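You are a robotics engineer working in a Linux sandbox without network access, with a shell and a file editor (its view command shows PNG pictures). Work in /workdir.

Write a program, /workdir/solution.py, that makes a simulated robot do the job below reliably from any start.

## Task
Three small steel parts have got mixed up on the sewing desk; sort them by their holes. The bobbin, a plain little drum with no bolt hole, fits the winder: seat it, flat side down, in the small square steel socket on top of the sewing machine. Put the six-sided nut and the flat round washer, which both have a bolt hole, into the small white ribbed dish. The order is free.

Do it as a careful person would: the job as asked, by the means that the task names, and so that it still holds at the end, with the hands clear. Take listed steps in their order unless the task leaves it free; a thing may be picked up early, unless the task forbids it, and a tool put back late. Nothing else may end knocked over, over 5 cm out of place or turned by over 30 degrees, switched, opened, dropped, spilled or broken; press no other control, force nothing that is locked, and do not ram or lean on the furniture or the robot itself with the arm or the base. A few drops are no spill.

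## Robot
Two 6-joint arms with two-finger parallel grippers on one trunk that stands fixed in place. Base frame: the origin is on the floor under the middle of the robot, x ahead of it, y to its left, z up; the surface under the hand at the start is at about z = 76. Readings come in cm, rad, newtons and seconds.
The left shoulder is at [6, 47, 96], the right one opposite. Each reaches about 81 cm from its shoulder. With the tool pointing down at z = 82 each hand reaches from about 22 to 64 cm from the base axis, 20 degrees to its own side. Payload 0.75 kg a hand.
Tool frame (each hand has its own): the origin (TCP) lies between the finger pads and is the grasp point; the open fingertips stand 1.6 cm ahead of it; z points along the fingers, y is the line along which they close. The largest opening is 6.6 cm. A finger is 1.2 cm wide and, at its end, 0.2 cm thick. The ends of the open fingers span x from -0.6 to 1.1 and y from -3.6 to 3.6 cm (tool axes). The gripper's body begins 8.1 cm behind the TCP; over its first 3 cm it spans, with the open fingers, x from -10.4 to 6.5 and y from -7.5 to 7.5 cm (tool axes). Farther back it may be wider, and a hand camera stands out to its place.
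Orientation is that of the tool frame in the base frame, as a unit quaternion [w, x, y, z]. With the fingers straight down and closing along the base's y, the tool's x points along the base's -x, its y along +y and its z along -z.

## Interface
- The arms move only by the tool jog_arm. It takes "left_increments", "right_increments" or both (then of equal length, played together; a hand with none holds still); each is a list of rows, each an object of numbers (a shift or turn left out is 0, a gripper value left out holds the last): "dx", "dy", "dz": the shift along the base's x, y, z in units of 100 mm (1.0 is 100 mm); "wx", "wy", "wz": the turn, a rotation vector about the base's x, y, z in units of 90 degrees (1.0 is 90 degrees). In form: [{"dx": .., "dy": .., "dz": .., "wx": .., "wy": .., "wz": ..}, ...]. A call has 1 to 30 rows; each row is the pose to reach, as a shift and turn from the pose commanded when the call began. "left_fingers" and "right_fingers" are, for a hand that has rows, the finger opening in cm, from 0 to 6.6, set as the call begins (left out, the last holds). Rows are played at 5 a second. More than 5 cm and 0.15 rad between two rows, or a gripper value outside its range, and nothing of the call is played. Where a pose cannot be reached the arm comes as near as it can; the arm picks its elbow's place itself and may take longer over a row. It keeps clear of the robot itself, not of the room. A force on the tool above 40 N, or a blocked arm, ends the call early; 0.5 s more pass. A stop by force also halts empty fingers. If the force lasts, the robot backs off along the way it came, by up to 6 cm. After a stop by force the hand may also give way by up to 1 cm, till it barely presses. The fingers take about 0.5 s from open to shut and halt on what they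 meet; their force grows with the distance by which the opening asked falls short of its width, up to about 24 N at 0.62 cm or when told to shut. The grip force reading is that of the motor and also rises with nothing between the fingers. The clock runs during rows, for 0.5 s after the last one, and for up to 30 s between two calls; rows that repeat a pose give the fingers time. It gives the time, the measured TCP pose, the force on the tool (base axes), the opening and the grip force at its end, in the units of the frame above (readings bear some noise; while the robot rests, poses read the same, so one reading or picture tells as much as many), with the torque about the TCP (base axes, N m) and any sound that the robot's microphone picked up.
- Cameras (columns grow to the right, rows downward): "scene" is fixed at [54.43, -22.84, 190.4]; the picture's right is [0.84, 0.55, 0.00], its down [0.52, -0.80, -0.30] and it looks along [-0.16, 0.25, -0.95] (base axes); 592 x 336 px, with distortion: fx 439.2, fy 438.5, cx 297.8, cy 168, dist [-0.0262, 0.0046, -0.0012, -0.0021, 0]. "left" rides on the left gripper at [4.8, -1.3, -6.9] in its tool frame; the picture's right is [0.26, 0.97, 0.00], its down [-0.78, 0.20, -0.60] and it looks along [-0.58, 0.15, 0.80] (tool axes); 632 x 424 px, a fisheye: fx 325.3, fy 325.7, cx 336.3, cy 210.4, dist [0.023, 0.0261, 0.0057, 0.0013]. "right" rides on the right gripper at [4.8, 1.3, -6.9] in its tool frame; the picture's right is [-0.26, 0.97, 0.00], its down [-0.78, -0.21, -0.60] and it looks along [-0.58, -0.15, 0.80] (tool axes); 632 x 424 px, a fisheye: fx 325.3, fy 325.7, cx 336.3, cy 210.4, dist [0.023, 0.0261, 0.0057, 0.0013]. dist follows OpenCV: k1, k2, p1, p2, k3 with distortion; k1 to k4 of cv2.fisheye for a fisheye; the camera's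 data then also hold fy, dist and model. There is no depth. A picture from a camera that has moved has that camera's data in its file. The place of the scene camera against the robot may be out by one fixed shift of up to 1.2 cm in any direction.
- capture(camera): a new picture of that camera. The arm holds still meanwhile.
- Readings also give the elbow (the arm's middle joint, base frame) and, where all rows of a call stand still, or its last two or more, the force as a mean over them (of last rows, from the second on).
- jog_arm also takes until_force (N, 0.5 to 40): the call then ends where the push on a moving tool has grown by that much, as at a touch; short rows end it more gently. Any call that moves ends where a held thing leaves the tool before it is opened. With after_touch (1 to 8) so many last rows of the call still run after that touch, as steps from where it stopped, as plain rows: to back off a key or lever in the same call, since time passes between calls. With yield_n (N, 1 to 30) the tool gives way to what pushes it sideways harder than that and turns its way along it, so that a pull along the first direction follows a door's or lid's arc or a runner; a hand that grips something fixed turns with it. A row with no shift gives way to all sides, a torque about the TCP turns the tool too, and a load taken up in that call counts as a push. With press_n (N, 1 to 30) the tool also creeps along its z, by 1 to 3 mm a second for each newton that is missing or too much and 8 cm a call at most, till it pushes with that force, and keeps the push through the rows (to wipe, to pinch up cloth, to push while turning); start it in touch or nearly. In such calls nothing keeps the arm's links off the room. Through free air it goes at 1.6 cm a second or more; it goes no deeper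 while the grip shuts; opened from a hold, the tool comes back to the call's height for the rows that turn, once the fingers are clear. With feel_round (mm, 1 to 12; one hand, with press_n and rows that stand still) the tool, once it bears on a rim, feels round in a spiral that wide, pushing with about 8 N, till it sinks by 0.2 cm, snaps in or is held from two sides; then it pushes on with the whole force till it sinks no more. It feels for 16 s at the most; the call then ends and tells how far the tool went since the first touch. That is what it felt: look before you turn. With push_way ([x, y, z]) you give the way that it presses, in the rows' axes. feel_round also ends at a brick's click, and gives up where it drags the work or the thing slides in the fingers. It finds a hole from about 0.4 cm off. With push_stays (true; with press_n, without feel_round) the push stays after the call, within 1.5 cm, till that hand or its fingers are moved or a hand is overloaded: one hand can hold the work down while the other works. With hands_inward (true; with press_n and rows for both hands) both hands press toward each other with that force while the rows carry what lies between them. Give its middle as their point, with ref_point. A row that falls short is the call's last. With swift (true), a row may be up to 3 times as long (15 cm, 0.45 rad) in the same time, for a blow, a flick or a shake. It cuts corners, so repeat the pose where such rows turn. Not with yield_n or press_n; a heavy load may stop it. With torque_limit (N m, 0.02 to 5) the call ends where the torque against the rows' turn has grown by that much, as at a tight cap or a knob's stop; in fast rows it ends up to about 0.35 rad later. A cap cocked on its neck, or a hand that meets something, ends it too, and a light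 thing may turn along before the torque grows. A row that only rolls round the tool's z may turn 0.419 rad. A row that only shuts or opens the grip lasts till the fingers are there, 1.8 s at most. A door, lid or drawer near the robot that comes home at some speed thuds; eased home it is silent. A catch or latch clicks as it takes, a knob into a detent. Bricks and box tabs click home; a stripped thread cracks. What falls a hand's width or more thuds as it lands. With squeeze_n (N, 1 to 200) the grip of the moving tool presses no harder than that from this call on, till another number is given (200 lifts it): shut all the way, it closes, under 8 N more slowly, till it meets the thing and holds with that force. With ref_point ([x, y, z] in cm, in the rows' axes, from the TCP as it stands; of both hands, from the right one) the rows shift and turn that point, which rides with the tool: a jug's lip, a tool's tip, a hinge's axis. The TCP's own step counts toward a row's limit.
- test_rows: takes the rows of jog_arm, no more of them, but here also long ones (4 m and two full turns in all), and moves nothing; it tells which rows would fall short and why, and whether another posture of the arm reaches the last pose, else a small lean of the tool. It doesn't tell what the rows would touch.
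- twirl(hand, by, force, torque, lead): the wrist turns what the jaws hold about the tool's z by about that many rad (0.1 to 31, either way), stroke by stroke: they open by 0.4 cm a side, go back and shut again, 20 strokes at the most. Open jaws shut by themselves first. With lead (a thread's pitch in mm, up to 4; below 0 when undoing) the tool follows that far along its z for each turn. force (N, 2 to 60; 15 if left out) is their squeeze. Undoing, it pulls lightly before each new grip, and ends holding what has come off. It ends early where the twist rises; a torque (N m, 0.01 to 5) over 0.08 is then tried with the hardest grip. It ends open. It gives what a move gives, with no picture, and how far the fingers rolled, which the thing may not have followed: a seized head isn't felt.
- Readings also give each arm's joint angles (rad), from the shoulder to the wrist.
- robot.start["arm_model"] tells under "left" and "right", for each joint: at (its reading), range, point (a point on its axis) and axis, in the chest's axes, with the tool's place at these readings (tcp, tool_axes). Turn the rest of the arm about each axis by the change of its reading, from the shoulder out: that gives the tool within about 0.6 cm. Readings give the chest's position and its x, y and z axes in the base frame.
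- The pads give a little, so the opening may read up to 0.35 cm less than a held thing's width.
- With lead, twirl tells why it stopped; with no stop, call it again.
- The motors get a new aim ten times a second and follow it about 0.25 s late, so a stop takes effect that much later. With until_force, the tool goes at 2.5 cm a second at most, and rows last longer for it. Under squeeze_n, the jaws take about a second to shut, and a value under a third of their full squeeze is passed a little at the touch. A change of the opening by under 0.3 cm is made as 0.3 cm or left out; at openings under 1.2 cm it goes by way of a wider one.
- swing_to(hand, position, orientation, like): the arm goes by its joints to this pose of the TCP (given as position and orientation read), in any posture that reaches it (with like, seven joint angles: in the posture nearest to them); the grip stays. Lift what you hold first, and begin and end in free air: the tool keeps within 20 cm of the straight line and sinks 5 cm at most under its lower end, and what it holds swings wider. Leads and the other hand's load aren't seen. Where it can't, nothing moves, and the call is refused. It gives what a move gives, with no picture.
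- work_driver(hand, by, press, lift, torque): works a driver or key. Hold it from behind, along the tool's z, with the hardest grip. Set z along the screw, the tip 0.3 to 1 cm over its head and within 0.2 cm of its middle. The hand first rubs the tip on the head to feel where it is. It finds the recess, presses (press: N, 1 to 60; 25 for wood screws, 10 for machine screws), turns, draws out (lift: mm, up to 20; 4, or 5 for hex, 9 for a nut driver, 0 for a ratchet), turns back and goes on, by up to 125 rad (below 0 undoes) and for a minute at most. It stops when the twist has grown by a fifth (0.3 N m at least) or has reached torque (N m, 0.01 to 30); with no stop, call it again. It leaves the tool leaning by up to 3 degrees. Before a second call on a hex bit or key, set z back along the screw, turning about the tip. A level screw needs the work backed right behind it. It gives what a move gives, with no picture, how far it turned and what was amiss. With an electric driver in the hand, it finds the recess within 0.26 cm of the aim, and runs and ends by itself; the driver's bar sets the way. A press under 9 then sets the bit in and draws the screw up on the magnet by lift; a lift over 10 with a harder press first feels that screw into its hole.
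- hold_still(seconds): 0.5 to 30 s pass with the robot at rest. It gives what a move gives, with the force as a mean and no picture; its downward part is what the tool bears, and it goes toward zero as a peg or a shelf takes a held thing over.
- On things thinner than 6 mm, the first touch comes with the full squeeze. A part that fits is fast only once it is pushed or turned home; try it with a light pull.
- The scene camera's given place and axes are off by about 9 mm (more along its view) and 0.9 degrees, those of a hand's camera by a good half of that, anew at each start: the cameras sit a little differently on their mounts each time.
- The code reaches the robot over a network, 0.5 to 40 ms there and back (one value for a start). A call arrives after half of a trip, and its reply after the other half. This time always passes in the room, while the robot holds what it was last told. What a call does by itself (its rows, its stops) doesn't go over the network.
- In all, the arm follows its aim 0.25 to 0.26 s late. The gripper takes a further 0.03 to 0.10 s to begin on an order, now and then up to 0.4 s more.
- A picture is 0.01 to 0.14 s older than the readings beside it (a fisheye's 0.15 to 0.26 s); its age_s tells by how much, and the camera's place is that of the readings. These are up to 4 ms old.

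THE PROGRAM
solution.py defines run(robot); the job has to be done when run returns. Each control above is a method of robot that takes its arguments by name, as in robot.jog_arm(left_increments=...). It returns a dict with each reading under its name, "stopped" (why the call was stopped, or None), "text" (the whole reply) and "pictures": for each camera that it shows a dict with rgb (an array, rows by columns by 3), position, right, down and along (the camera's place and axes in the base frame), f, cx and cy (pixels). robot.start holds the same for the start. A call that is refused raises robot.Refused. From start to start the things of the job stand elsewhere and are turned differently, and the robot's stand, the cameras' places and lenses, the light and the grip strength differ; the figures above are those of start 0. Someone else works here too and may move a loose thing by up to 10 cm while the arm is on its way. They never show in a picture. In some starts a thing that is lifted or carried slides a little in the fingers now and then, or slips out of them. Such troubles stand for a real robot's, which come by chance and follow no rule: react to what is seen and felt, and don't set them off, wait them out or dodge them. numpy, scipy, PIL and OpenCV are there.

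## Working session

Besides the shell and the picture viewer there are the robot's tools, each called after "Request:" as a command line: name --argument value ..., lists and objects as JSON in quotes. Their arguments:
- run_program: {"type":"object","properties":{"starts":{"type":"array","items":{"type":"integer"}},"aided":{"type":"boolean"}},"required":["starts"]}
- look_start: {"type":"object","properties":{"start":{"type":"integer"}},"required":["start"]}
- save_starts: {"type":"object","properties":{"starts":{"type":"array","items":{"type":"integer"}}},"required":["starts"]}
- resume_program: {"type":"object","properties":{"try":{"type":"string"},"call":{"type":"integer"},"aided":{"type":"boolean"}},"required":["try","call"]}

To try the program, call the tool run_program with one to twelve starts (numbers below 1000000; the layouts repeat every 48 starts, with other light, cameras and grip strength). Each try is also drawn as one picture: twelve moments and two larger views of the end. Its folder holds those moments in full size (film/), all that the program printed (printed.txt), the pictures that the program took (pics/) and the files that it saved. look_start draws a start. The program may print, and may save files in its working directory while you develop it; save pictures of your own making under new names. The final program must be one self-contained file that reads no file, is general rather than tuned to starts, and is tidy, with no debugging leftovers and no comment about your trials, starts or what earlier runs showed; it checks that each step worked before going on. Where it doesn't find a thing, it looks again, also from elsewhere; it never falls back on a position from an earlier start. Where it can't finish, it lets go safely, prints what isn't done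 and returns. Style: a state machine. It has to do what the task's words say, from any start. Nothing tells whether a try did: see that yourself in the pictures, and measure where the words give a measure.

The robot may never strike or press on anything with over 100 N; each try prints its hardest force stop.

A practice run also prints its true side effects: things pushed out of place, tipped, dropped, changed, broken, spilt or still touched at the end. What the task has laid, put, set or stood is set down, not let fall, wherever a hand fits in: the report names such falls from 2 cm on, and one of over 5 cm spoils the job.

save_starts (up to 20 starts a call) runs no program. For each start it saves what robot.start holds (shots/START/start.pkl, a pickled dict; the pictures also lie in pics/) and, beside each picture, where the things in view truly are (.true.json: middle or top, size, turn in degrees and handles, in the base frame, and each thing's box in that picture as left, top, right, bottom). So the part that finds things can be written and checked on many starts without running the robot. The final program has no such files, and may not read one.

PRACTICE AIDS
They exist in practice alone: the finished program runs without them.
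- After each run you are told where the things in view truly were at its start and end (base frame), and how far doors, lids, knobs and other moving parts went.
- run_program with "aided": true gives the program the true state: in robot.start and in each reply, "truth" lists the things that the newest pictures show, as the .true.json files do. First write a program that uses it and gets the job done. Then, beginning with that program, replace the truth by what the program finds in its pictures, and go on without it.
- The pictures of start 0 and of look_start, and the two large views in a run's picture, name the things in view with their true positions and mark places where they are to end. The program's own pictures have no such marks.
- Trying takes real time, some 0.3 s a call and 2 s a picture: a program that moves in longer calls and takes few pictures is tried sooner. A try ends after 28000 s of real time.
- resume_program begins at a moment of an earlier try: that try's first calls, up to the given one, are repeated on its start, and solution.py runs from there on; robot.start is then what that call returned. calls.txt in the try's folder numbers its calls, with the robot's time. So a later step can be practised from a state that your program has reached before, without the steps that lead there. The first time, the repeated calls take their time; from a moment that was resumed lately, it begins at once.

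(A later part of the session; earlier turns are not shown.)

```bash
cd /workdir && cat src/a_geom.py src/b_calib.py src/c_see.py
```

```text
from functools import cached_property

import cv2
import numpy as np
from scipy import ndimage
from scipy.sparse.csgraph import dijkstra
from scipy.spatial.transform import Rotation

UP = np.array([0.0, 0.0, 1.0])
SIDES = ("left", "right")


# ---------------------------------------------------------------- geometry

def turn(axis, angle):
    """Rotation matrices about a coordinate axis (0, 1 or 2), for any shape of angles."""
    angle = np.asarray(angle, float)
    i, j = (axis + 1) % 3, (axis + 2) % 3
    m = np.zeros(angle.shape + (3, 3))
    m[..., axis, axis] = 1
    m[..., i, i] = m[..., j, j] = np.cos(angle)
    m[..., j, i] = np.sin(angle)
    m[..., i, j] = -np.sin(angle)
    return m


def apply(rot, vec):
    return np.einsum("...ij,...j->...i", rot, vec)


def unit(vec):
    return vec / np.maximum(np.linalg.norm(vec, axis=-1, keepdims=True), 1e-9)


def tool_axes(heading, lean):
    """Fingers down and closing level, the camera looking toward `heading`, the tips leaning that way by `lean`."""
    return turn(2, heading) @ turn(1, -np.asarray(lean, float)) @ np.diag([-1.0, 1.0, -1.0])


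def ring(radius, z=0.0, count=48):
    a = np.arange(count) * 2 * np.pi / count
    return np.c_[radius * np.cos(a), radius * np.sin(a), np.full(count, z)]


def lattice(reach, cell):
    """Points about the origin, `cell` apart, as far as `reach` along each of the three axes."""
    ticks = [np.arange(-round(far / cell), round(far / cell) + 1) * cell for far in np.broadcast_to(reach, 3)]
    return np.stack(np.meshgrid(*ticks, indexing="ij"), -1).reshape(-1, 3)


def box_points(low, high, spacing=2.5):
    """Points over the faces of a box."""
    ticks = [np.linspace(a, b, int(np.ceil((b - a) / spacing)) + 1) for a, b in zip(low, high)]
    points = np.stack(np.meshgrid(*ticks), -1).reshape(-1, 3)
    return points[(np.isclose(points, low) | np.isclose(points, high)).any(1)]


def box_distance(points, low, high):
    d = np.maximum(np.asarray(low) - points, points - np.asarray(high))
    return np.linalg.norm(np.maximum(d, 0), axis=-1) + np.minimum(d.max(-1), 0)


# ---------------------------------------------------------------- the robot's build (cm, rad)

SHOULDER = {"left": np.array([6.0, 47.0, 96.0]), "right": np.array([6.0, -47.0, 96.0])}
UPPER_ARM = np.array([5.955, 0.0, 30.0])
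FOREARM = 30.0
WRIST_TO_TCP = 19.974
JOINT_LOW = np.array([-2.9, -1.65, 0.48, -2.8, 0.3, -2.8])
JOINT_HIGH = np.array([2.9, 1.1, 2.9, 2.8, 2.05, 2.8])
JOINT_WEIGHT = np.array([1.0, 1.0, 0.8, 0.4, 0.5, 0.3])
LINK_RADIUS = 4.5
JOINT_SENSE = {"left": np.array([-1, 1, 1, -1, 1, -1]), "right": np.ones(6)}
WIDE_OPEN = 6.6
TIP_X, TIP_Z = (-0.25, 0.8), 1.55
# Sections of a finger from its tip back: z, x from, x to, inner and outer face beyond half the opening.
FINGER = np.array([(TIP_Z, *TIP_X, 0.0, 0.25), (0.0, -0.7, 1.15, 0.1, 0.9), (-2.0, -1.5, 1.7, 0.25, 1.9),
                   (-4.0, -2.3, 2.4, 0.4, 2.6), (-5.7, -2.8, 3.1, 0.5, 2.8)])
PAD = np.vstack([np.linspace((FINGER[1, 1], 0, 0), (TIP_X[0], 0, TIP_Z), 30),
                 np.linspace((TIP_X[0], 0, TIP_Z), (TIP_X[1], 0, TIP_Z), 20),
                 np.linspace((TIP_X[1], 0, TIP_Z), (FINGER[1, 2], 0, 0), 30)])
HAND_BODY = np.vstack([box_points((-2.5, -7.5, -10.3), (2.5, 7.5, -7.2)),
                       box_points((-4.0, -2.2, -13.5), (3.2, 2.2, -8.0)),
                       box_points((-11.2, -2.9, -13.5), (-6.0, 2.9, -8.3)),
                       box_points((4.0, -2.5, -9.5), (6.5, 2.5, -6.6)),
                       box_points((-3.6, -3.6, -22.0), (3.6, 3.6, -13.5), 4.0)])
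ROBOT_BOXES = (((-18.0, -59.0, 78.5), (17.5, 59.0, 83.4)), ((-16.0, -4.0, 83.0), (-4.0, 4.0, 200.0)))


def finger_section(z):
    return (np.interp(z, FINGER[::-1, 0], FINGER[::-1, k]) for k in range(1, 5))


def finger_points(gap, sign):
    """Corner points of one finger in the tool frame, about a centimetre apart along it."""
    z = np.linspace(FINGER[-1, 0], FINGER[0, 0], 9)
    x0, x1, inner, outer = finger_section(z)
    return np.vstack([np.c_[x, sign * (gap / 2 + y), z] for x in (x0, x1) for y in (inner, outer)])


def finger_distance(points, gap):
    """About how far points in the tool frame lie from the fingers."""
    x, y, z = np.moveaxis(points, -1, 0)
    x0, x1, inner, outer = finger_section(z)
    return np.max([x0 - x, x - x1, inner + gap / 2 - np.abs(y), np.abs(y) - gap / 2 - outer, z - TIP_Z], 0)


def arm_frames(shoulder, q):
    """Elbow, wrist and the frames after each of the six joints."""
    q = np.asarray(q, float)
    frames = [turn(2, q[..., 0])]
    for axis, angle in ((1, q[..., 1]), (1, q[..., 2] - np.pi / 2), (0, q[..., 3]), (1, q[..., 4]), (0, q[..., 5])):
        frames.append(frames[-1] @ turn(axis, angle))
    elbow = shoulder + apply(frames[1], UPPER_ARM)
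    return elbow, elbow + FOREARM * frames[2][..., 0], frames


def forward(shoulder, q):
    _, wrist, frames = arm_frames(shoulder, q)
    return wrist + WRIST_TO_TCP * frames[5][..., 0], frames[5] @ turn(1, np.pi / 2)


def inverse(shoulder, position, axes):
    """Joint angles for a tool pose, elbow up and wrist bent down; NaN out of reach."""
    wrist = position - WRIST_TO_TCP * axes[..., 2] - shoulder
    upper, span = np.linalg.norm(UPPER_ARM), np.linalg.norm(wrist, axis=-1)
    with np.errstate(invalid="ignore"):
        lift = np.arccos((upper ** 2 + span ** 2 - FOREARM ** 2) / (2 * upper * span))
        bend = np.arccos((span ** 2 - upper ** 2 - FOREARM ** 2) / (2 * upper * FOREARM))
    kink = np.arctan2(UPPER_ARM[0], UPPER_ARM[2])
    q0 = np.arctan2(wrist[..., 1], wrist[..., 0])
    q1 = np.arccos(wrist[..., 2] / span) - lift - kink
    q2 = bend + kink
    m = np.swapaxes(turn(2, q0) @ turn(1, q1 + q2 - np.pi / 2), -1, -2) @ axes @ turn(1, -np.pi / 2)
    return np.stack([q0, q1, q2, np.arctan2(m[..., 1, 0], -m[..., 2, 0]), np.arccos(np.clip(m[..., 0, 0], -1, 1)),
                     np.arctan2(m[..., 0, 1], m[..., 0, 2])], -1)


def read_joints(reply, side):
    return np.delete(reply[side + "_joint angles"], 2) * JOINT_SENSE[side]


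def picture_pose(picture):
    axes = np.c_[picture["right"], picture["down"], picture["along"]]
    return np.array(picture["position"], float), Rotation.from_matrix(axes).as_matrix()




# ---------------------------------------------------------------- cameras and their calibration

class View:
    """A fisheye picture of a hand camera; the calibration sets its true position and axes."""

    def __init__(self, side, picture, q, gap, holding):
        self.side, self.q, self.gap, self.holding = side, q, gap, holding
        self.rgb = np.ascontiguousarray(picture["rgb"])
        self.focal = np.array([picture["f"], picture["fy"]])
        self.centre = np.array([picture["cx"], picture["cy"]])
        self.dist = np.r_[np.asarray(picture["dist"])[::-1], 1.0]
        self.position = self.axes = self.free = None

    @cached_property
    def warmth(self):
        """High on the wooden desk, low on steel and china."""
        red, _, blue = cv2.split(np.float32(self.rgb))
        return (red - blue) / (red + blue + 16)

    @cached_property
    def redness(self):
        red, green, blue = cv2.split(np.float32(self.rgb))
        return (red - 1.5 * green + 0.5 * blue) / (red + green + blue + 20)

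    @cached_property
    def brightness(self):
        return np.log(np.float32(self.rgb).mean(-1) + 10)

    @cached_property
    def grain(self):
        """Per pixel, the way across the edge there as a doubled angle; longer for a stronger edge."""
        level = np.log(np.float32(self.rgb) + 10)
        across, down = (ndimage.gaussian_filter(level, (0.8, 0.8, 0), order) for order in ((0, 1, 0), (1, 0, 0)))
        xx, yy, xy = (across ** 2).mean(2), (down ** 2).mean(2), (across * down).mean(2)
        return np.dstack([xx - yy, 2 * xy]) / ((xx + yy + 0.02 ** 2) ** 0.75 * (xx + yy + 0.3 ** 2) ** 0.25)[..., None]

    def pixels(self, local):
        radius = np.hypot(local[..., 0], local[..., 1]) + 1e-12
        angle = np.arctan2(radius, local[..., 2])
        return local[..., :2] * (angle * np.polyval(self.dist, angle ** 2) / radius)[..., None] * self.focal + self.centre

    def local_rays(self, pixels):
        m = (np.asarray(pixels, float) - self.centre) / self.focal
        radius = np.linalg.norm(m, axis=-1, keepdims=True) + 1e-12
        angle = radius
        for _ in range(12):
            angle = radius / np.polyval(self.dist, angle ** 2)
        return np.concatenate([m / radius * np.sin(angle), np.cos(angle)], -1)

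    def project(self, points):
        return self.pixels((points - self.position) @ self.axes)

    def rays(self, pixels):
        return self.local_rays(pixels) @ self.axes.T

    def sample(self, image, points):
        """The image at the given points in the room (zero outside the picture)."""
        return self.pick(image, self.project(points))

    @staticmethod
    def pick(image, pixels):
        flat = np.float32(pixels).reshape(len(pixels), -1, 2)
        return cv2.remap(image, flat, None, cv2.INTER_LINEAR).reshape(pixels.shape[:-1] + image.shape[2:])

    def sight_axes(self, point):
        """Rows: the ways to the side of, under and along the line of sight to a point."""
        along = unit(point - self.position)
        aside = unit(np.cross(self.axes[:, 1], along))
        return np.array([aside, np.cross(along, aside), along])


class Calibration:
    """Finds each arm's joint offsets, the seat of its camera and the desk's height from matches between pictures."""

    SPREAD = np.r_[np.tile(np.r_[np.radians([1.5, 1.5, 1.5, 3, 3, 3]), [0.5] * 3, np.radians([0.4] * 3)], 2), 1.0]

    def __init__(self, start, shoulders, desk):
        self.shoulders, self.given_desk = shoulders, desk
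        self.x = np.zeros(len(self.SPREAD))
        self.views, self.features, self.matches = [], [], []
        self.sift = cv2.SIFT_create(2000, contrastThreshold=0.006)
        self.given_mount = {}
        for side in SIDES:
            tcp, tool = forward(shoulders[side], read_joints(start, side))
            eye, axes = picture_pose(start["pictures"][side])
            self.given_mount[side] = tool.T @ (eye - tcp), tool.T @ axes

    @property
    def desk(self):
        return self.given_desk + self.x[-1]

    def offsets(self, side, x=None):
        return (self.x if x is None else x)[12 * SIDES.index(side):][:12]

    def mount(self, side, x=None):
        """The camera's position and axes in its tool frame."""
        (eye, axes), offsets = self.given_mount[side], self.offsets(side, x)
        return eye + offsets[6:9], Rotation.from_rotvec(offsets[9:]).as_matrix() @ axes

    def tool(self, side, q, x=None):
        """Where the tool truly is when the joints read q."""
        return forward(self.shoulders[side], q + self.offsets(side, x)[:6])

    def joints(self, side, position, axes):
        """What the joints have to read for the tool to be truly there."""
        return inverse(self.shoulders[side], position, axes) - self.offsets(side)[:6]

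    def camera(self, side, q, x=None):
        (tcp, tool), (eye, axes) = self.tool(side, q, x), self.mount(side, x)
        return tcp + tool @ eye, tool @ axes

    def view(self, side, picture, gap, holding=False):
        (eye, axes), (mount_eye, mount_axes) = picture_pose(picture), self.given_mount[side]
        tool = axes @ mount_axes.T
        view = View(side, picture, inverse(self.shoulders[side], eye - tool @ mount_eye, tool), gap, holding)
        self.place(view)
        return view

    def place(self, view):
        """Sets a view's true pose, and the part of its picture that the fingers and their load leave free."""
        view.position, view.axes = self.camera(view.side, view.q)
        eye, axes = self.mount(view.side)
        view.free = np.ones(view.rgb.shape[:2], np.float32)
        load = np.vstack([ring(view.gap / 2 + 0.25, TIP_Z + z) for z in (-0.4, 0.4)]) + [0.3, 0, 0]
        for body in [finger_points(view.gap, -1), finger_points(view.gap, 1)] + [load] * view.holding:
            cv2.fillConvexPoly(view.free, cv2.convexHull(np.int32(view.pixels((body - eye) @ axes))), 0)
        view.free = cv2.erode(view.free, np.ones((7, 7)), borderValue=0)

    def add(self, view):
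        grey = cv2.cvtColor(view.rgb, cv2.COLOR_RGB2GRAY)
        points, codes = self.sift.detectAndCompute(grey, np.uint8(view.free))
        if len(points) < 10:
            return
        pixels = np.array([p.pt for p in points]) - 0.25
        codes = np.sqrt(codes / np.maximum(codes.sum(1, keepdims=True), 1e-6))
        for k, (other, (other_pixels, other_codes)) in enumerate(zip(self.views, self.features)):
            likeness = codes @ other_codes.T
            best = likeness.argmax(1)
            second, first = np.sqrt(np.maximum(2 - 2 * np.partition(likeness, -2, 1)[:, -2:], 0)).T
            good = (first < 0.75 * second) & (likeness.argmax(0)[best] == np.arange(len(best)))
            good &= np.linalg.norm(pixels - other_pixels[best], axis=1) > 4
            count = good.sum()
            self.matches.append(np.c_[np.full(count, len(self.views)), np.full(count, k), view.local_rays(pixels[good]),
                                      other.local_rays(other_pixels[best[good]])])
        self.views.append(view)
        self.features.append((pixels, codes))

    def misfits(self, x, matches):
        """Per match, in pixels: how far its two rays pass each other, and how far off the desk they meet."""
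        eyes, axes = np.zeros((len(self.views), 3)), np.zeros((len(self.views), 3, 3))
        for side in SIDES:
            own = [k for k, view in enumerate(self.views) if view.side == side]
            if own:
                eyes[own], axes[own] = self.camera(side, np.array([self.views[k].q for k in own]), x)
        i, j = matches[:, :2].astype(int).T
        a, b = apply(axes[i], matches[:, 2:5]), apply(axes[j], matches[:, 5:8])
        base = eyes[j] - eyes[i]
        across_a, across_b = np.cross(base, a), np.cross(base, b)
        passing = (across_a * b).sum(1) / np.sqrt((across_a ** 2 + across_b ** 2).sum(1) + 1e-6)
        along = unit(base * [1, 1, 0])
        spots, blur = [], 0
        for eye, ray in ((eyes[i], a), (eyes[j], b)):
            fall = np.maximum(-ray[:, 2], 0.05)
            reach = (eye[:, 2] - self.given_desk - x[-1]) / fall
            spots.append(((eye + ray * reach[:, None]) * along).sum(1))
            blur = blur + reach ** 2 * (1 + ((ray * along).sum(1) / fall) ** 2)
        return np.r_[passing, (spots[0] - spots[1]) / np.sqrt(blur)] * self.views[0].focal[0]

    def solve(self, widths):
        """Robust Gauss-Newton steps, one for each width (pixels) of the loss. Returns how many matches agree."""
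        matches = np.vstack(self.matches)
        for width in widths:
            misfit = self.misfits(self.x, matches)
            slopes = np.stack([self.misfits(self.x + step, matches) - misfit
                               for step in np.diag(self.SPREAD) * 1e-4], 1) * 1e4
< truncated lines 325-327 >
...lopes.T @ (slopes * weights[:, None]) + np.eye(len(self.x))
            self.x = self.x - self.SPREAD * np.linalg.solve(normal, slopes.T @ (weights * misfit) + self.x / self.SPREAD)
        for view in self.views:
            self.place(view)
        return int((passing < 1).sum())


# ---------------------------------------------------------------- the things of the job (cm)

class Shape:
    """An upright body on its foot: an outline with its outward normals, and a height."""

    def __init__(self, radius, height, hole=0.0, corners=0, foot=None, band=0.35):
        self.radius, self.height, self.hole, self.corners, self.band = radius, height, hole, corners, band
        self.taper = 1.0 if foot is None else foot / radius
        self.normals = self.outline = ring(1.0)
        if corners:
            faces = ring(1.0, count=corners)
            along = np.linspace(-0.75, 0.75, 48 // corners)[:, None, None] * np.tan(np.pi / corners)
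            self.outline = (faces + along * np.cross(UP, faces)).reshape(-1, 3)
            self.normals = np.tile(faces, (len(along), 1))
        self.outline = self.outline * radius

    def top(self, eye):
        return self.outline + self.height * UP, self.normals

    def silhouette(self, eye):
        top, foot = self.outline + self.height * UP, self.outline * self.taper
        slope = self.radius * (1 - self.taper) / self.height
        facing = ((eye - top) * (self.normals - slope * UP)).sum(1) > 0
        return np.where(facing[:, None], foot, top), self.normals


SHAPES = {"bobbin": Shape(1.05, 1.2), "nut": Shape(0.865, 0.8, hole=0.43, corners=6, band=0.3),
          "washer": Shape(1.5, 0.2, hole=0.52), "dish": Shape(4.5, 4.6, foot=4.1, band=0.8)}
PARTS = ("bobbin", "nut", "washer")
FLANGES = np.array([-0.59, -0.47, 0.47, 0.59])
DISH_FLOOR, DISH_WALL = 0.8, 4.0
SOCKET_INNER, SOCKET_OUTER, SOCKET_WALL = 1.25, 1.55, 0.6

# The sewing machine in a frame at its socket's floor: x from front to back, y toward the needle.
MACHINE_HEIGHT = 26.0
MACHINE_MARKS = (("teal", (1.8, -7.2, -6.0)), ("teal", (-5.2, -0.5, -10.0)), ("teal", (3.7, -3.5, 0.7)),
                 ("red", (3.1, 16.0, 2.5)), ("red", (-7.0, -2.0, -22.8)), ("green", (-3.4, 25.0, -9.0)))
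MACHINE_BOXES = (((-6.2, -6.0, -26.0), (9.8, 30.0, -20.0)), ((-4.2, -5.5, -20.0), (7.8, 5.2, 0.0)),
                 ((-2.9, 5.0, -8.0), (6.5, 29.3, 0.0)), ((-3.9, 21.0, -20.0), (7.0, 29.3, 0.0)),
                 ((-1.9, -8.8, -9.7), (5.5, -5.5, -2.3)), ((-6.4, -2.2, -11.7), (-4.0, 1.2, -8.3)),
                 ((-7.8, -3.5, -24.0), (-6.0, -0.5, -21.6)), ((2.7, -4.7, 0.0), (4.7, -2.3, 1.5)),
                 ((1.4, 14.2, 0.0), (4.8, 17.8, 5.2)), ((-0.25, 1.1, 1.45), (-0.15, 28.0, 1.55)))
# A taut thread ends just over the socket's edge.
THREAD = np.linspace((-0.2, 0.97, 1.5), (-0.2, 5.97, 1.5), 26)


# ---------------------------------------------------------------- finding things in pictures

def paint(rgb, colour):
    red, green, blue = np.moveaxis(rgb.astype(np.float32) + 6, -1, 0)
    return np.float32({"teal": (np.minimum(green, blue) > 1.2 * red) & (blue > 0.8 * green) & (green > 0.8 * blue),
                       "red": (red > 1.6 * green) & (blue > 0.8 * green),
                       "green": (green > 1.15 * red) & (green > 1.25 * blue)}[colour])


def plane(centre, half, cell):
    """A level grid of points; rows go along y and columns along x."""
    ticks = np.arange(-round(half / cell), round(half / cell) + 1) * cell
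    return centre + np.stack(np.meshgrid(ticks, ticks, [0.0]), -1)[:, :, 0]


def fit_edges(views, signal, edges, pose, spread, reaches, band, least_seen=0.7):
    """Shifts and turns a body (pose: x, y, z, yaw) till its edges lie where the signal rises outward.

    Returns the pose, how well the signal across the edges follows a clean step (up to 1) and that step's size.
    """
    first, pose, spread = np.array(pose, float), np.array(pose, float), np.array(spread, float)
    images = [getattr(view, signal) for view in views]
    ticks = np.linspace(-1, 1, 31)

    def traces():
        rot = turn(2, pose[3])
        for view, image in zip(views, images):
            arms, normals = (a @ rot.T for a in edges((view.position - pose[:3]) @ rot))
            sight = pose[:3] + arms - view.position
            pixel = np.linalg.norm(sight, axis=1) / view.focal[0] / np.linalg.norm(
                np.cross(unit(sight), normals), axis=1)
            yield view, image, arms, normals, sight, pixel

    def across(view, image, arms, normals, offsets):
        return view.sample(image, (pose[:3] + arms)[:, None] + offsets[..., None] * normals[:, None])

    for reach in reaches:
        rows, found, weights = [], [], []
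        for view, image, arms, normals, sight, pixel in traces():
            span, half = np.maximum(reach, 3 * pixel)[:, None], np.maximum(0.03, 1.3 * pixel)[:, None]
            rise = (across(view, image, arms, normals, ticks * span + half)
                    - across(view, image, arms, normals, ticks * span - half))
            rise = np.maximum(rise, 0) * across(view, view.free, arms, normals, ticks * span).min(1, keepdims=True)
            peak = ticks[(rise * (1 - 0.6 * ticks ** 2)).argmax(1)][:, None]
            near = rise ** 2 * (np.abs(ticks - peak) * span <= half + span / 15)
            offset = (near * ticks * span).sum(1) / (near.sum(1) + 1e-9)
            strength = np.minimum(rise.max(1) / (np.percentile(rise.max(1), 60) + 1e-6), 1)
            row = np.c_[normals[:, :2], -(normals * sight).sum(1) / sight[:, 2], np.cross(arms, normals)[:, 2]]
            rows.append(row / pixel[:, None])
            found.append(offset / pixel)
            weights.append(strength ** 2 / 4)
        rows, found, weights = np.vstack(rows) * spread, np.concatenate(found), np.concatenate(weights)
        step = np.zeros(4)
        for width in (8, 4, 2, 1.2, 1.2):
            trust = weights / (1 + ((found - rows @ step) / width) ** 2)
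            step = np.linalg.solve(rows.T @ (rows * trust[:, None]) + np.eye(4),
                                   rows.T @ (trust * found) + (first - pose) / spread)
        pose += step * spread

    likeness, size = [], []
    for view, image, arms, normals, _, pixel in traces():
        offsets = np.tile(ticks * band, (len(arms), 1))
        seen = across(view, view.free, arms, normals, offsets).min(1) > 0.5
        if seen.mean() > least_seen:
            values = across(view, image, arms, normals, offsets)[seen].ravel()
            ideal = np.tanh(offsets / (1.3 * pixel[:, None]))[seen].ravel()
            shared = np.mean((values - values.mean()) * ideal)
            likeness.append(shared / (values.std() * ideal.std() + 1e-6))
            size.append(2 * shared / ideal.var())
    return pose, max(likeness, default=0.0), max(size, default=0.0)


def pale_spots(view, height, inner, outer, cell):
    """Places at that height where a pale patch about as big as `inner` lies amid wood."""
    points = plane(np.r_[view.position[:2], height], 1.2 * (view.position[2] - height) + outer, cell)
    warm, free = view.sample(view.warmth, points), view.sample(view.free, points)
    size = round(outer / cell)
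    radius = np.hypot(*np.mgrid[-size:size + 1, -size:size + 1]) * cell

    def mean(where):
        kernel = np.float32(where) / where.sum()
        seen = cv2.filter2D(free, -1, kernel)
        return cv2.filter2D(warm * free, -1, kernel) / (seen + 1e-3), seen

    (inside, seen), (around, _) = mean(radius <= inner), mean((radius > 0.8 * outer) & (radius <= outer))
    drop = (around - inside) * (seen > 0.6)
    peaks = (drop == cv2.dilate(drop, np.ones((size, size)))) & (around > 0.1) & (drop > 0.25 * around)
    return points[peaks]


def has_dark_hole(view, pose, height):
    centre, rim = (view.sample(view.brightness, pose[:3] + ring(r, height)).mean() for r in (0.18, 0.68))
    return rim - centre > 0.22


def fit_on_desk(view, name, place, least_seen=0.7):
    """Fits one thing near a place on the desk. Returns its pose and a score, which is 0 if it is something else."""
    shape = SHAPES[name]
    edges = shape.top if name == "nut" else shape.silhouette
    reaches = (0.6, 0.3, 0.15) if name in PARTS else (2.0, 1.0, 0.4)
    fits = [fit_edges([view], "warmth", edges, np.r_[place, yaw], (2, 2, 1e-3, 1), reaches, shape.band, least_seen)
            for yaw in (np.radians([0, 20, 40]) if shape.corners else [0])]
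    pose, score, size = max(fits, key=lambda fit: fit[1])
    if name in ("nut", "bobbin") and has_dark_hole(view, pose, shape.height) != (name == "nut"):
        return pose, 0.0
    if name == "washer":
        hole, face = (view.sample(view.warmth, pose[:3] + ring(r, shape.height)).mean() for r in (0.2, 1.0))
        score *= hole - face > 0.3 * size
    return pose, score * (size > 0.08)


def sightings(view, desk):
    """All that looks like a part or the dish in a view, as (name, pose, score)."""
    found = []
    for spot in pale_spots(view, desk + 0.7, 1.1, 2.4, 0.15):
        fits = [(name, *fit_on_desk(view, name, np.r_[spot[:2], desk])) for name in PARTS]
        found.append(max(fits, key=lambda fit: fit[2]))
    for spot in pale_spots(view, desk + 2.3, 4.0, 6.5, 0.4):
        found.append(("dish", *fit_on_desk(view, "dish", np.r_[spot[:2], desk])))
    return [fit for fit in found if fit[2] > 0.6]


def find_machine(views, height, cell=0.5):
    """The socket's pose by a vote of the machine's coloured knobs, and how many of them agree."""
    points = plane(np.zeros(3), 100, cell)
    votes = []
    for colour, mark in MACHINE_MARKS:
        level = points + (height + mark[2]) * UP
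        hits = sum(view.sample(cv2.dilate(paint(view.rgb, colour) * view.free, np.ones((3, 3))), level) for view in views)
        seen = sum(view.sample(view.free, level) for view in views)
        votes.append(cv2.GaussianBlur(np.minimum(hits / (0.5 * seen + 1), 1), None, 0.7 / cell))
    best = np.zeros(4), 0.0
    for yaw in np.radians(np.arange(-180, 180, 1.5)):
        total = sum(cv2.warpAffine(vote, np.c_[np.eye(2), -(turn(2, yaw) @ mark)[:2] / cell], vote.shape)
                    for vote, (_, mark) in zip(votes, MACHINE_MARKS))
        if total.max() > best[1]:
            best = np.r_[points.reshape(-1, 3)[total.argmax(), :2], height, yaw], total.max()
    return best


def fit_socket(views, pose, reach, depth, cell=0.02):
    """Lays the inner and outer lines of the socket's rim on the pictures' edges. Returns the pose and their strength."""
    rot, shifts = turn(2, pose[3]), np.arange(-reach, reach + cell / 2, cell)
    ticks, length = np.arange(-reach - 2, reach + 2, cell), np.linspace(-1, 1, 25) * max(1.2 - reach, 0.6)
    lines = np.array([-SOCKET_OUTER, -SOCKET_INNER, SOCKET_INNER, SOCKET_OUTER])
    best = pose, 0.0
    for lift in np.arange(-depth, depth + 0.01, 0.04):
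        centre, totals = pose[:3] + (SOCKET_WALL + lift) * UP, []
        for across, along in (rot.T[:2], rot.T[1::-1]):
            points = centre + ticks[:, None, None] * across + length[:, None] * along
            total = 0
            for view in views:
                profile = view.sample(view.brightness, points).mean(1)
                seen = ndimage.minimum_filter1d(view.sample(view.free, points).min(1), 9)
                edge = np.abs(ndimage.gaussian_filter1d(profile, 0.02 / cell, order=1)) / cell * seen
                edge = np.sqrt(ndimage.gaussian_filter1d(edge, 0.05 / cell))
                total = total + np.interp(shifts[:, None] + lines, ticks, edge).mean(1) / len(views)
            totals.append(total)
        strength = np.mean(np.max(totals, 1))
        if strength > best[1]:
            best = pose + np.r_[rot @ np.r_[shifts[np.argmax(totals, 1)], lift], 0], strength
    return best


def match_lines(view, points, tangents, shifts):
    """How well the picture's edges run along these lines, for each shift of them."""
    way = unit(view.project(points + 0.01 * tangents) - view.project(points))
    across = np.c_[way[:, 1] ** 2 - way[:, 0] ** 2, -2 * way[:, 0] * way[:, 1]]
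    return (view.sample(view.grain, points + shifts[:, None]) * across).sum(-1).mean(-1)


def find_thread(view, tip, yaw, reach):
    """The point on the line of sight to the thread's end that is as far off as `tip`, and the thread's contrast."""
    ticks, sight = np.arange(-0.375, 0.4, 0.05), view.sight_axes(tip)
    thread = ticks[:, None] * turn(2, yaw)[:, 1]
    for far, cell in ((reach, 0.04), (0.05, 0.01)):
        tips = tip + lattice((far, far, 0), cell) @ sight
        contrast = view.sample(view.redness, tips[:, None] + thread) @ np.sign(ticks) / 8
        tip = tips[contrast.argmax()]
    return tip, contrast.max()


def bobbin_lines(eye, pole):
    """The rims of the bobbin's flanges about its middle, as far as they show from `eye`, and their tangents."""
    frame = Rotation.align_vectors([pole], [UP])[0].as_matrix()
    points, eye = np.vstack([ring(1.02, z, 32) for z in FLANGES]), eye @ frame
    shares = (FLANGES[:, None] - points[:, 2]) / (eye[2] - points[:, 2])
    crossings = (points + shares[..., None] * (eye - points))[..., :2]
    points = points[~((shares > 0) & (np.linalg.norm(crossings, axis=2) < 1.01)).any(0)]
    return points @ frame.T, np.cross(UP, points) @ frame.T


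def fit_bobbin(views, middle, poles, reach, slack=0, cell=0.05):
    """Finds the bobbin near `middle`, its axis along one of the poles. Returns its middle, its axis and a score.

    The reach counts along the first view's sight axes; the views may disagree by `slack` cells.
    """
    shifts, shape = lattice(reach, cell) @ views[0].sight_axes(middle), [2 * round(far / cell) + 1 for far in reach]
    scores = np.zeros((len(poles), len(shifts)))
    for view in views:
        for score, pole in zip(scores, poles):
            points, tangents = bobbin_lines(view.position - middle, pole)
            match = (match_lines(view, middle + points, tangents, shifts) - 0.1) * len(points) / 70
            score += ndimage.maximum_filter(match.reshape(shape), (2 * slack + 1, 2 * slack + 1, 1)).ravel() / len(views)
    pole, shift = np.unravel_index((scores - 0.15 * (shifts ** 2).sum(1)).argmax(), scores.shape)
    return middle + shifts[shift], poles[pole], scores[pole, shift]


def find_part(view, name, centre, reach):
    """The best match for a part lying flat on a level surface near `centre`: its foot and a score."""
    shape, shifts = SHAPES[name], lattice((reach, reach, 0), 0.06)
    shifts = shifts[np.linalg.norm(shifts, axis=1) <= reach]
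    outline = np.vstack([shape.outline * size for size in (1, shape.hole / shape.radius) if size]) + shape.height * UP
    tangents = np.resize(np.cross(UP, shape.normals), outline.shape)
    scores = np.max([match_lines(view, centre + outline @ rot, tangents @ rot, shifts)
                     for rot in turn(2, np.radians(np.arange(0, 60, 12) if shape.corners else [0]))], 0)
    return centre + shifts[scores.argmax()], scores.max()
```

```bash
cd /workdir && cat src/d_arm.py src/e_plan.py; cat build.sh; cat dev/rec.py; cat dev/lib0.py; cat dev/summ.py
```

```text
# ---------------------------------------------------------------- moving an arm

class Setback(Exception):
    """A step did not work; the state machine looks again and takes it up anew."""


class Stop(Setback):
    """The robot ended a move early."""


class Arm:
    """Moves one arm along joint paths. Each joint trails its order by a dead band, which is learnt and added."""

    def __init__(self, robot, side, calibration):
        self.robot, self.side, self.calibration, self.shoulder = robot, side, calibration, SHOULDER[side]
        self.band = np.radians([[-0.2, -1.9, -0.9, -0.2, -0.3, -0.2], [0.2, 0.0, 0.1, 0.2, 0.4, 0.2]])
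        self.read(robot.start)
        self.order = None

    def read(self, reply):
        self.reply = reply
        self.q = read_joints(reply, self.side)
        self.gap, self.force = reply[self.side + "_finger_gap"], reply[self.side + "_force"]

    @property
    def pose(self):
        return self.calibration.tool(self.side, self.q)

    def joints(self, tcp, axes):
        return self.calibration.joints(self.side, tcp, axes)

    def anchor(self):
        """Rows count from the last order, which is unknown at the start and after a stop: this sets it anew."""
        self.order = self.q + self.band.mean(0)
        tcp, axes = forward(self.shoulder, self.order)
        try:
            self.read(self.robot.swing_to(hand=self.side, position=tcp.tolist(),
                                          orientation=np.roll(Rotation.from_matrix(axes).as_quat(), 1).tolist(),
                                          like=list(self.reply[self.side + "_joint angles"])))
        except self.robot.Refused:
            self.order = self.q.copy()

    def rows(self, orders):
        (here, facing), (there, turned) = forward(self.shoulder, self.order), forward(self.shoulder, orders)
        steps = np.c_[(there - here) / 10, Rotation.from_matrix(turned @ facing.T).as_rotvec() / (np.pi / 2)]
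        return [dict(zip(("dx", "dy", "dz", "wx", "wy", "wz"), map(float, step))) for step in steps]

    def lengths(self, path):
        """The steps of a joint path, in units of the longest row that is played."""
        tcp, axes = forward(self.shoulder, path)
        angles = Rotation.from_matrix(axes[1:] @ np.swapaxes(axes[:-1], 1, 2)).magnitude()
        return np.max([np.linalg.norm(np.diff(tcp, axis=0), axis=1) / 4.2, angles / 0.13,
                       np.abs(np.diff(path, axis=0)).max(1) / 0.12], 0)

    def play(self, orders, **options):
        path = np.vstack([self.order, orders])
        pieces = np.ceil(self.lengths(path) + 1e-6).astype(int)
        orders = np.vstack([np.linspace(a, b, n + 1)[1:] for a, b, n in zip(path, path[1:], pieces)])
        for part in np.array_split(orders, -(-len(orders) // 30)):
            self.read(self.robot.jog_arm(**{self.side + "_increments": self.rows(part)}, **options))
            self.order = part[-1]
            if self.reply["stopped"] or "out of reach" in self.reply["text"]:
                reason = self.reply["stopped"] or "out of reach"
                self.anchor()
                raise Stop(f"the {self.side} arm was stopped ({reason})")

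    def follow(self, waypoints, pace=0.8, learn=0.6):
        """Eases through the joint waypoints; `pace` is the top speed as a share of the longest row."""
        start, path = self.q, np.vstack([self.q, waypoints])
        if not np.isfinite(path).all():
            raise Setback(f"a pose is out of the {self.side} arm's reach")
        path = np.vstack([np.linspace(a, b, 6, endpoint=False) for a, b in zip(path, path[1:])] + [path[-1]])
        travelled = np.r_[0, np.cumsum(self.lengths(path) + 1e-9)]
        count = int(travelled[-1] / pace) + 5
        speeds = np.minimum(np.minimum(np.arange(1, count + 1), np.arange(count, 0, -1) ** 1.5 / 2), 4)
        marks = np.cumsum(speeds) / speeds.sum() * travelled[-1]
        goals = np.stack([np.interp(marks, travelled, joint) for joint in path.T], 1)
        lead, way, turning, orders = self.order - start, np.zeros(6), start, []
        still = np.abs(path - start).max(0) < np.radians(0.06)
        for goal in np.where(still, start, goals):
            way = np.where(np.abs(goal - turning) > np.radians(0.05), np.sign(goal - turning), way)
            turning = np.where((goal - turning) * way > 0, goal, turning)
            lead = np.where(way > 0, self.band[1], np.where(way < 0, self.band[0], lead))
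            orders.append(goal + lead)
        self.play(orders + orders[-1:] * 2)
        change = np.clip(np.where(way == 0, 0, self.order - self.q - lead), -0.02, 0.02)
        far = np.abs(path - start).max(0) > np.radians(2)
        self.band += learn * change * np.maximum([way < 0, way > 0], far)

    def slide(self, tcp, axes, pace=0.3, learn=0.6):
        """Goes straight to a pose nearby."""
        here, facing = self.pose
        shares = np.linspace(0, 1, 6)[1:, None]
        turns = Rotation.from_rotvec(shares * Rotation.from_matrix(axes @ facing.T).as_rotvec()).as_matrix()
        self.follow(self.joints(here + shares * (tcp - here), turns @ facing), pace, learn)

    def shift(self, step):
        """Adds a small step to the order, as it is needed to press on something. Returns whether it ran to its end."""
        tcp, axes = forward(self.shoulder, self.order)
        order = inverse(self.shoulder, tcp + step, axes)
        if not np.isfinite(order).all():
            raise Setback(f"a pose is out of the {self.side} arm's reach")
        try:
            self.play([order] * 3)
        except Stop as stop:
            note(f"shift {stop}")
            return False
        return True

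    def fingers(self, opening):
        """Sets the opening and waits till the fingers rest."""
        for attempt in range(4):
            before = self.gap
            try:
                self.play([self.order] * 3, **{self.side + "_fingers": float(opening)})
            except Stop as stop:
                note(f"fingers {stop}")
                continue
            if abs(self.gap - opening) < 0.15 or attempt and abs(self.gap - before) < 0.05:
                break

    def look(self, holding=False):
        picture = self.robot.capture(camera=self.side)["pictures"][self.side]
        return self.calibration.view(self.side, picture, self.gap, holding)


# ---------------------------------------------------------------- planning

def withdrawn(tcp, axes, distance):
    """Where the tool is on its way in or out: first a little straight up, then back along the fingers."""
    return tcp + min(distance, 1.2) * UP - max(distance - 1.2, 0) * axes[..., 2]


def grasp_position(place, axes, tip_height, overlap):
    """The TCP at which the pads' lowest `overlap` cm lie beside a part, their lowest corner `tip_height` over its foot."""
    pad = apply(axes[..., None, :, :], PAD)
    lowest = pad[..., 2].min(-1, keepdims=True)
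    low = (pad[..., 2] <= lowest + overlap)[..., None]
    return place - (pad * low).sum(-2) / low.sum(-2) * [1, 1, 0] + (tip_height - lowest) * UP


class Room:
    """What is known of the things around, and how well an arm's posture keeps clear of them."""

    def __init__(self, calibration):
        self.calibration = calibration
        self.machine, self.things = None, {}
        self.random = np.random.default_rng(0)

    def distance(self, points, ignore=None):
        found = [box_distance(points, *box) for box in ROBOT_BOXES]
        if self.machine is not None:
            local = (points - self.machine[:3]) @ turn(2, self.machine[3])
            found += [box_distance(local, *box) for box in MACHINE_BOXES]
        for name, pose in self.things.items():
            if name != ignore:
                shape, offset = SHAPES[name], points - pose[:3]
                section = np.stack([np.hypot(offset[..., 0], offset[..., 1]), offset[..., 2]], -1)
                inner = DISH_WALL if name == "dish" else -shape.radius
                found.append(box_distance(section, (inner, -5), (shape.radius, shape.height)))
        return np.min(found, 0)

    def clearance(self, side, q, gap, ignore=None):
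        """For each posture: the room about the arm and about the fingers, and the height of both over the desk."""
        q = q + self.calibration.offsets(side)[:6]
        (tcp, axes), (elbow, wrist, _) = forward(SHOULDER[side], q), arm_frames(SHOULDER[side], q)
        body, fingers = (tcp[:, None] + points @ np.swapaxes(axes, 1, 2) for points in
                         (HAND_BODY, np.vstack([finger_points(gap, -1), finger_points(gap, 1)])))
        forearm = elbow[:, None] + np.linspace(0.2, 1, 6)[:, None] * (wrist - elbow)[:, None]
        return np.array([np.minimum(self.distance(body).min(1), self.distance(forearm).min(1) - LINK_RADIUS),
                         self.distance(fingers, ignore).min(1),
                         body[..., 2].min(1) - self.calibration.desk, fingers[..., 2].min(1) - self.calibration.desk])

    def strain(self, side, q, gap, ignore=None):
        """The cost of each posture: it grows near things and near the joints' ends, and is infinite at them."""
        with np.errstate(invalid="ignore"):
            slack = np.minimum(q - JOINT_LOW, JOINT_HIGH - q).min(1)
            able = slack > 0
        cost = np.full(len(q), np.inf)
        if able.any():
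            body, fingers, height, _ = self.clearance(side, q[able], gap, ignore)
            cost[able] = np.where((body > 1.0) & (fingers > 0.05) & (height > 1.8), 0, np.inf) + sum(
                weight * np.maximum(1 - value / wanted, 0) ** 2 for value, wanted, weight in
                ((body, 4.0, 6), (fingers, 1.5, 6), (height, 8.0, 3), (slack[able], 0.2, 2),
                 (q[able, 2] - JOINT_LOW[2], 0.65, 10)))
        return cost

    def stance(self, side, tcp, axes, gap, ignore=None):
        """The cost of each tool pose, with the way in to it."""
        cost = np.zeros(len(tcp))
        for distance in (0, 4, HOVER):
            able = np.isfinite(cost)
            q = self.calibration.joints(side, withdrawn(tcp[able], axes[able], distance), axes[able])
            cost[able] = np.maximum(cost[able], self.strain(side, q, gap, ignore))
        return cost

    def route(self, side, start, goal, gap):
        """Joint waypoints from start to goal that keep clear of things: the shortest way over random postures."""
        if not np.isfinite([start, goal]).all():
            raise Setback(f"a pose is out of the {side} arm's reach")
        ends = self.clearance(side, np.array([start, goal]), gap)
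        wanted = np.array([3.5, 3.5, 9.0, 8.0])[:, None]

        def clear(q):
            near = [np.abs((q - end) * JOINT_WEIGHT).max(1) for end in (start, goal)]
            needed = np.minimum(wanted, np.minimum(*(ends[:, [k]] - 0.4 + 5 * near[k] for k in (0, 1))))
            return (self.clearance(side, q, gap) >= needed).all(0)

        for spread in (0.2, 0.35, 0.5):
            vias = start + self.random.uniform(-0.1, 1.1, (120, 1)) * (goal - start)
            vias = np.clip(vias + self.random.normal(0, spread, vias.shape) * [0.7, 1, 1, 0.5, 1, 0.5],
                           JOINT_LOW + 0.1, JOINT_HIGH - 0.1)
            nodes = np.vstack([start, goal, vias[clear(vias)]])
            lengths = np.linalg.norm((nodes[:, None] - nodes) * JOINT_WEIGHT, axis=2) + 0.05
            passed = set()
            for _ in range(150):
                total, before = dijkstra(lengths, indices=0, return_predecessors=True)
                if not np.isfinite(total[1]):
                    break
                way = [1]
                while way[0]:
                    way.insert(0, before[way[0]])
                for a, b in set(zip(way, way[1:])) - passed:
                    if clear(np.linspace(nodes[a], nodes[b], int(lengths[a, b] / 0.03) + 2)).all():
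                        passed.add((a, b))
                    else:
                        lengths[a, b] = lengths[b, a] = np.inf
                if passed.issuperset(zip(way, way[1:])):
                    return nodes[way[1:]]
        raise Setback(f"no clear way for the {side} arm")

    def viewpoint(self, side, target, sight, distance, near):
        """The posture from which the camera best sees the target along `sight` from that far, and its cost."""
        asides = (-0.2, -0.35, -0.6) if distance < 18 else (-0.25, -0.4)
        heading, lean, aside, depth = (a.ravel() for a in np.meshgrid(
            np.radians(np.arange(0, 360, 15)), np.radians(np.arange(-60, 50, 10)), asides, (0.8, 1, 1.4, 2)))
        eye, _ = self.calibration.mount(side)
        axes, ray = tool_axes(heading, lean), unit(np.c_[aside, np.full(len(aside), -eye[1] / 9), np.ones(len(aside))])
        tcp = target - apply(axes, eye + ray * (depth * distance)[:, None])
        q = self.calibration.joints(side, tcp, axes)
        cost = (6 * np.arccos(np.clip(apply(axes, ray) @ unit(np.asarray(sight, float)), -1, 1))
                + 3 * np.abs(np.log(depth)) + 0.3 * np.linalg.norm((q - near) * JOINT_WEIGHT, axis=1))
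        best = np.argsort(cost)[:600]
        cost = cost[best] + self.strain(side, q[best], WIDE_OPEN)
        cost[np.isnan(cost)] = np.inf
        return q[best[cost.argmin()]], cost.min()
#!/bin/bash
cd /workdir; cat src/*.py "$@" > solution.py


# ---- development only
import pickle as _pk, traceback as _tb, time as _time
np.set_printoptions(precision=2,suppress=True,linewidth=200)
_R=[None];_F=[None]
def note(text,**data):
    if text is not None: _F[0].write('[%d] %s\n'%(len(_R[0].log)-1,text));_F[0].flush()
    elif 'state' in data: _F[0].write('[%d] == %s\n'%(len(_R[0].log)-1,data['state']))
    _R[0].notes.append((len(_R[0].log)-1,text,data))
class _Rec:
    def __init__(s,r): s._r=r; s.start=r.start; s.Refused=r.Refused; s.log=[('start',{},r.start)]; s.notes=[]
    def __getattr__(s,n):
        f=getattr(s._r,n)
        def g(**k):
            try: rep=f(**k)
            except s.Refused as e:
                s.log.append((n,k,'REFUSED '+str(e))); raise
            s.log.append((n,k,rep)); return rep
        return g
    def save(s):
        out=[]
        for n,k,rep in s.log:
            if isinstance(rep,dict) and rep.get('pictures'):
                rep=dict(rep); rep['pictures']={c:dict(p,rgb=cv2.imencode('.png',p['rgb'])[1]) for c,p in rep['pictures'].items()}
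            out.append((n,k,rep))
        _pk.dump(out,open('rec.pkl','wb'));_pk.dump(s.notes,open('notes.pkl','wb'))
_run=run
def run(robot):
    r=_R[0]=_Rec(robot);_F[0]=open('notes.txt','w')
    try: _run(r)
    except Exception: _F[0].write(_tb.format_exc());raise
    finally: r.save();_F[0].close()
from lib import *
def note(*a,**k): pass
NM={'bobbin':'bobbin','nut':'hex nut','washer':'flat washer','dish':'ramekin','socket':'bobbin winder seat'}
def setup(run):
    L=load(run);N=pickle.load(open(f'/workdir/runs/{run}/notes.pkl','rb'));cal=Calibration(L[0][2],SH,76.)
    cal.x=[d['x'] for _,_,d in N if 'x' in d][-1];V=views_of(L,cal)
    for v,k in zip(V,[k for k,(n,kw,r) in enumerate(L) if n=='capture' and kw['camera']!='scene']): v.k=k
    return L,cal,V,N
def T(v,name):
    for x in v.truth:
        if x['name']==NM[name]: return x
from lib0 import *
import re
def last(L,name):
    for n,k,r in L[::-1]:
        if isinstance(r,dict):
            for x in r.get('truth',[]):
                if x['name']==NM[name]: return x
for d in sorted(glob.glob(f'/workdir/runs/{sys.argv[1]}_start*'),key=lambda s:int(s.split('start')[1])):
    L=pickle.load(open(d+'/rec.pkl','rb'));txt=open(d+'/notes.txt').read();o=d.split('start')[1]+': %d calls'%len(L)
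    try:
        b,s,w,n,dd=[last(L,k) for k in('bobbin','socket','washer','nut','dish')]
        o+=' b %s t%s w %s n %s'%(np.array(b['centre'])-s['top'],b['tilt'],np.array(w['centre'])-dd['centre'],np.array(n['centre'])-dd['centre'])
    except Exception as e: pass
    o+=' ins %d lower %d'%(txt.count('  insert'),txt.count('  lower'))
    for m in re.findall(r'(\[\d+\] (?:SETBACK|shift) .{0,45}|\w+Error.*)',txt): o+='\n      '+m
    print(o)
```

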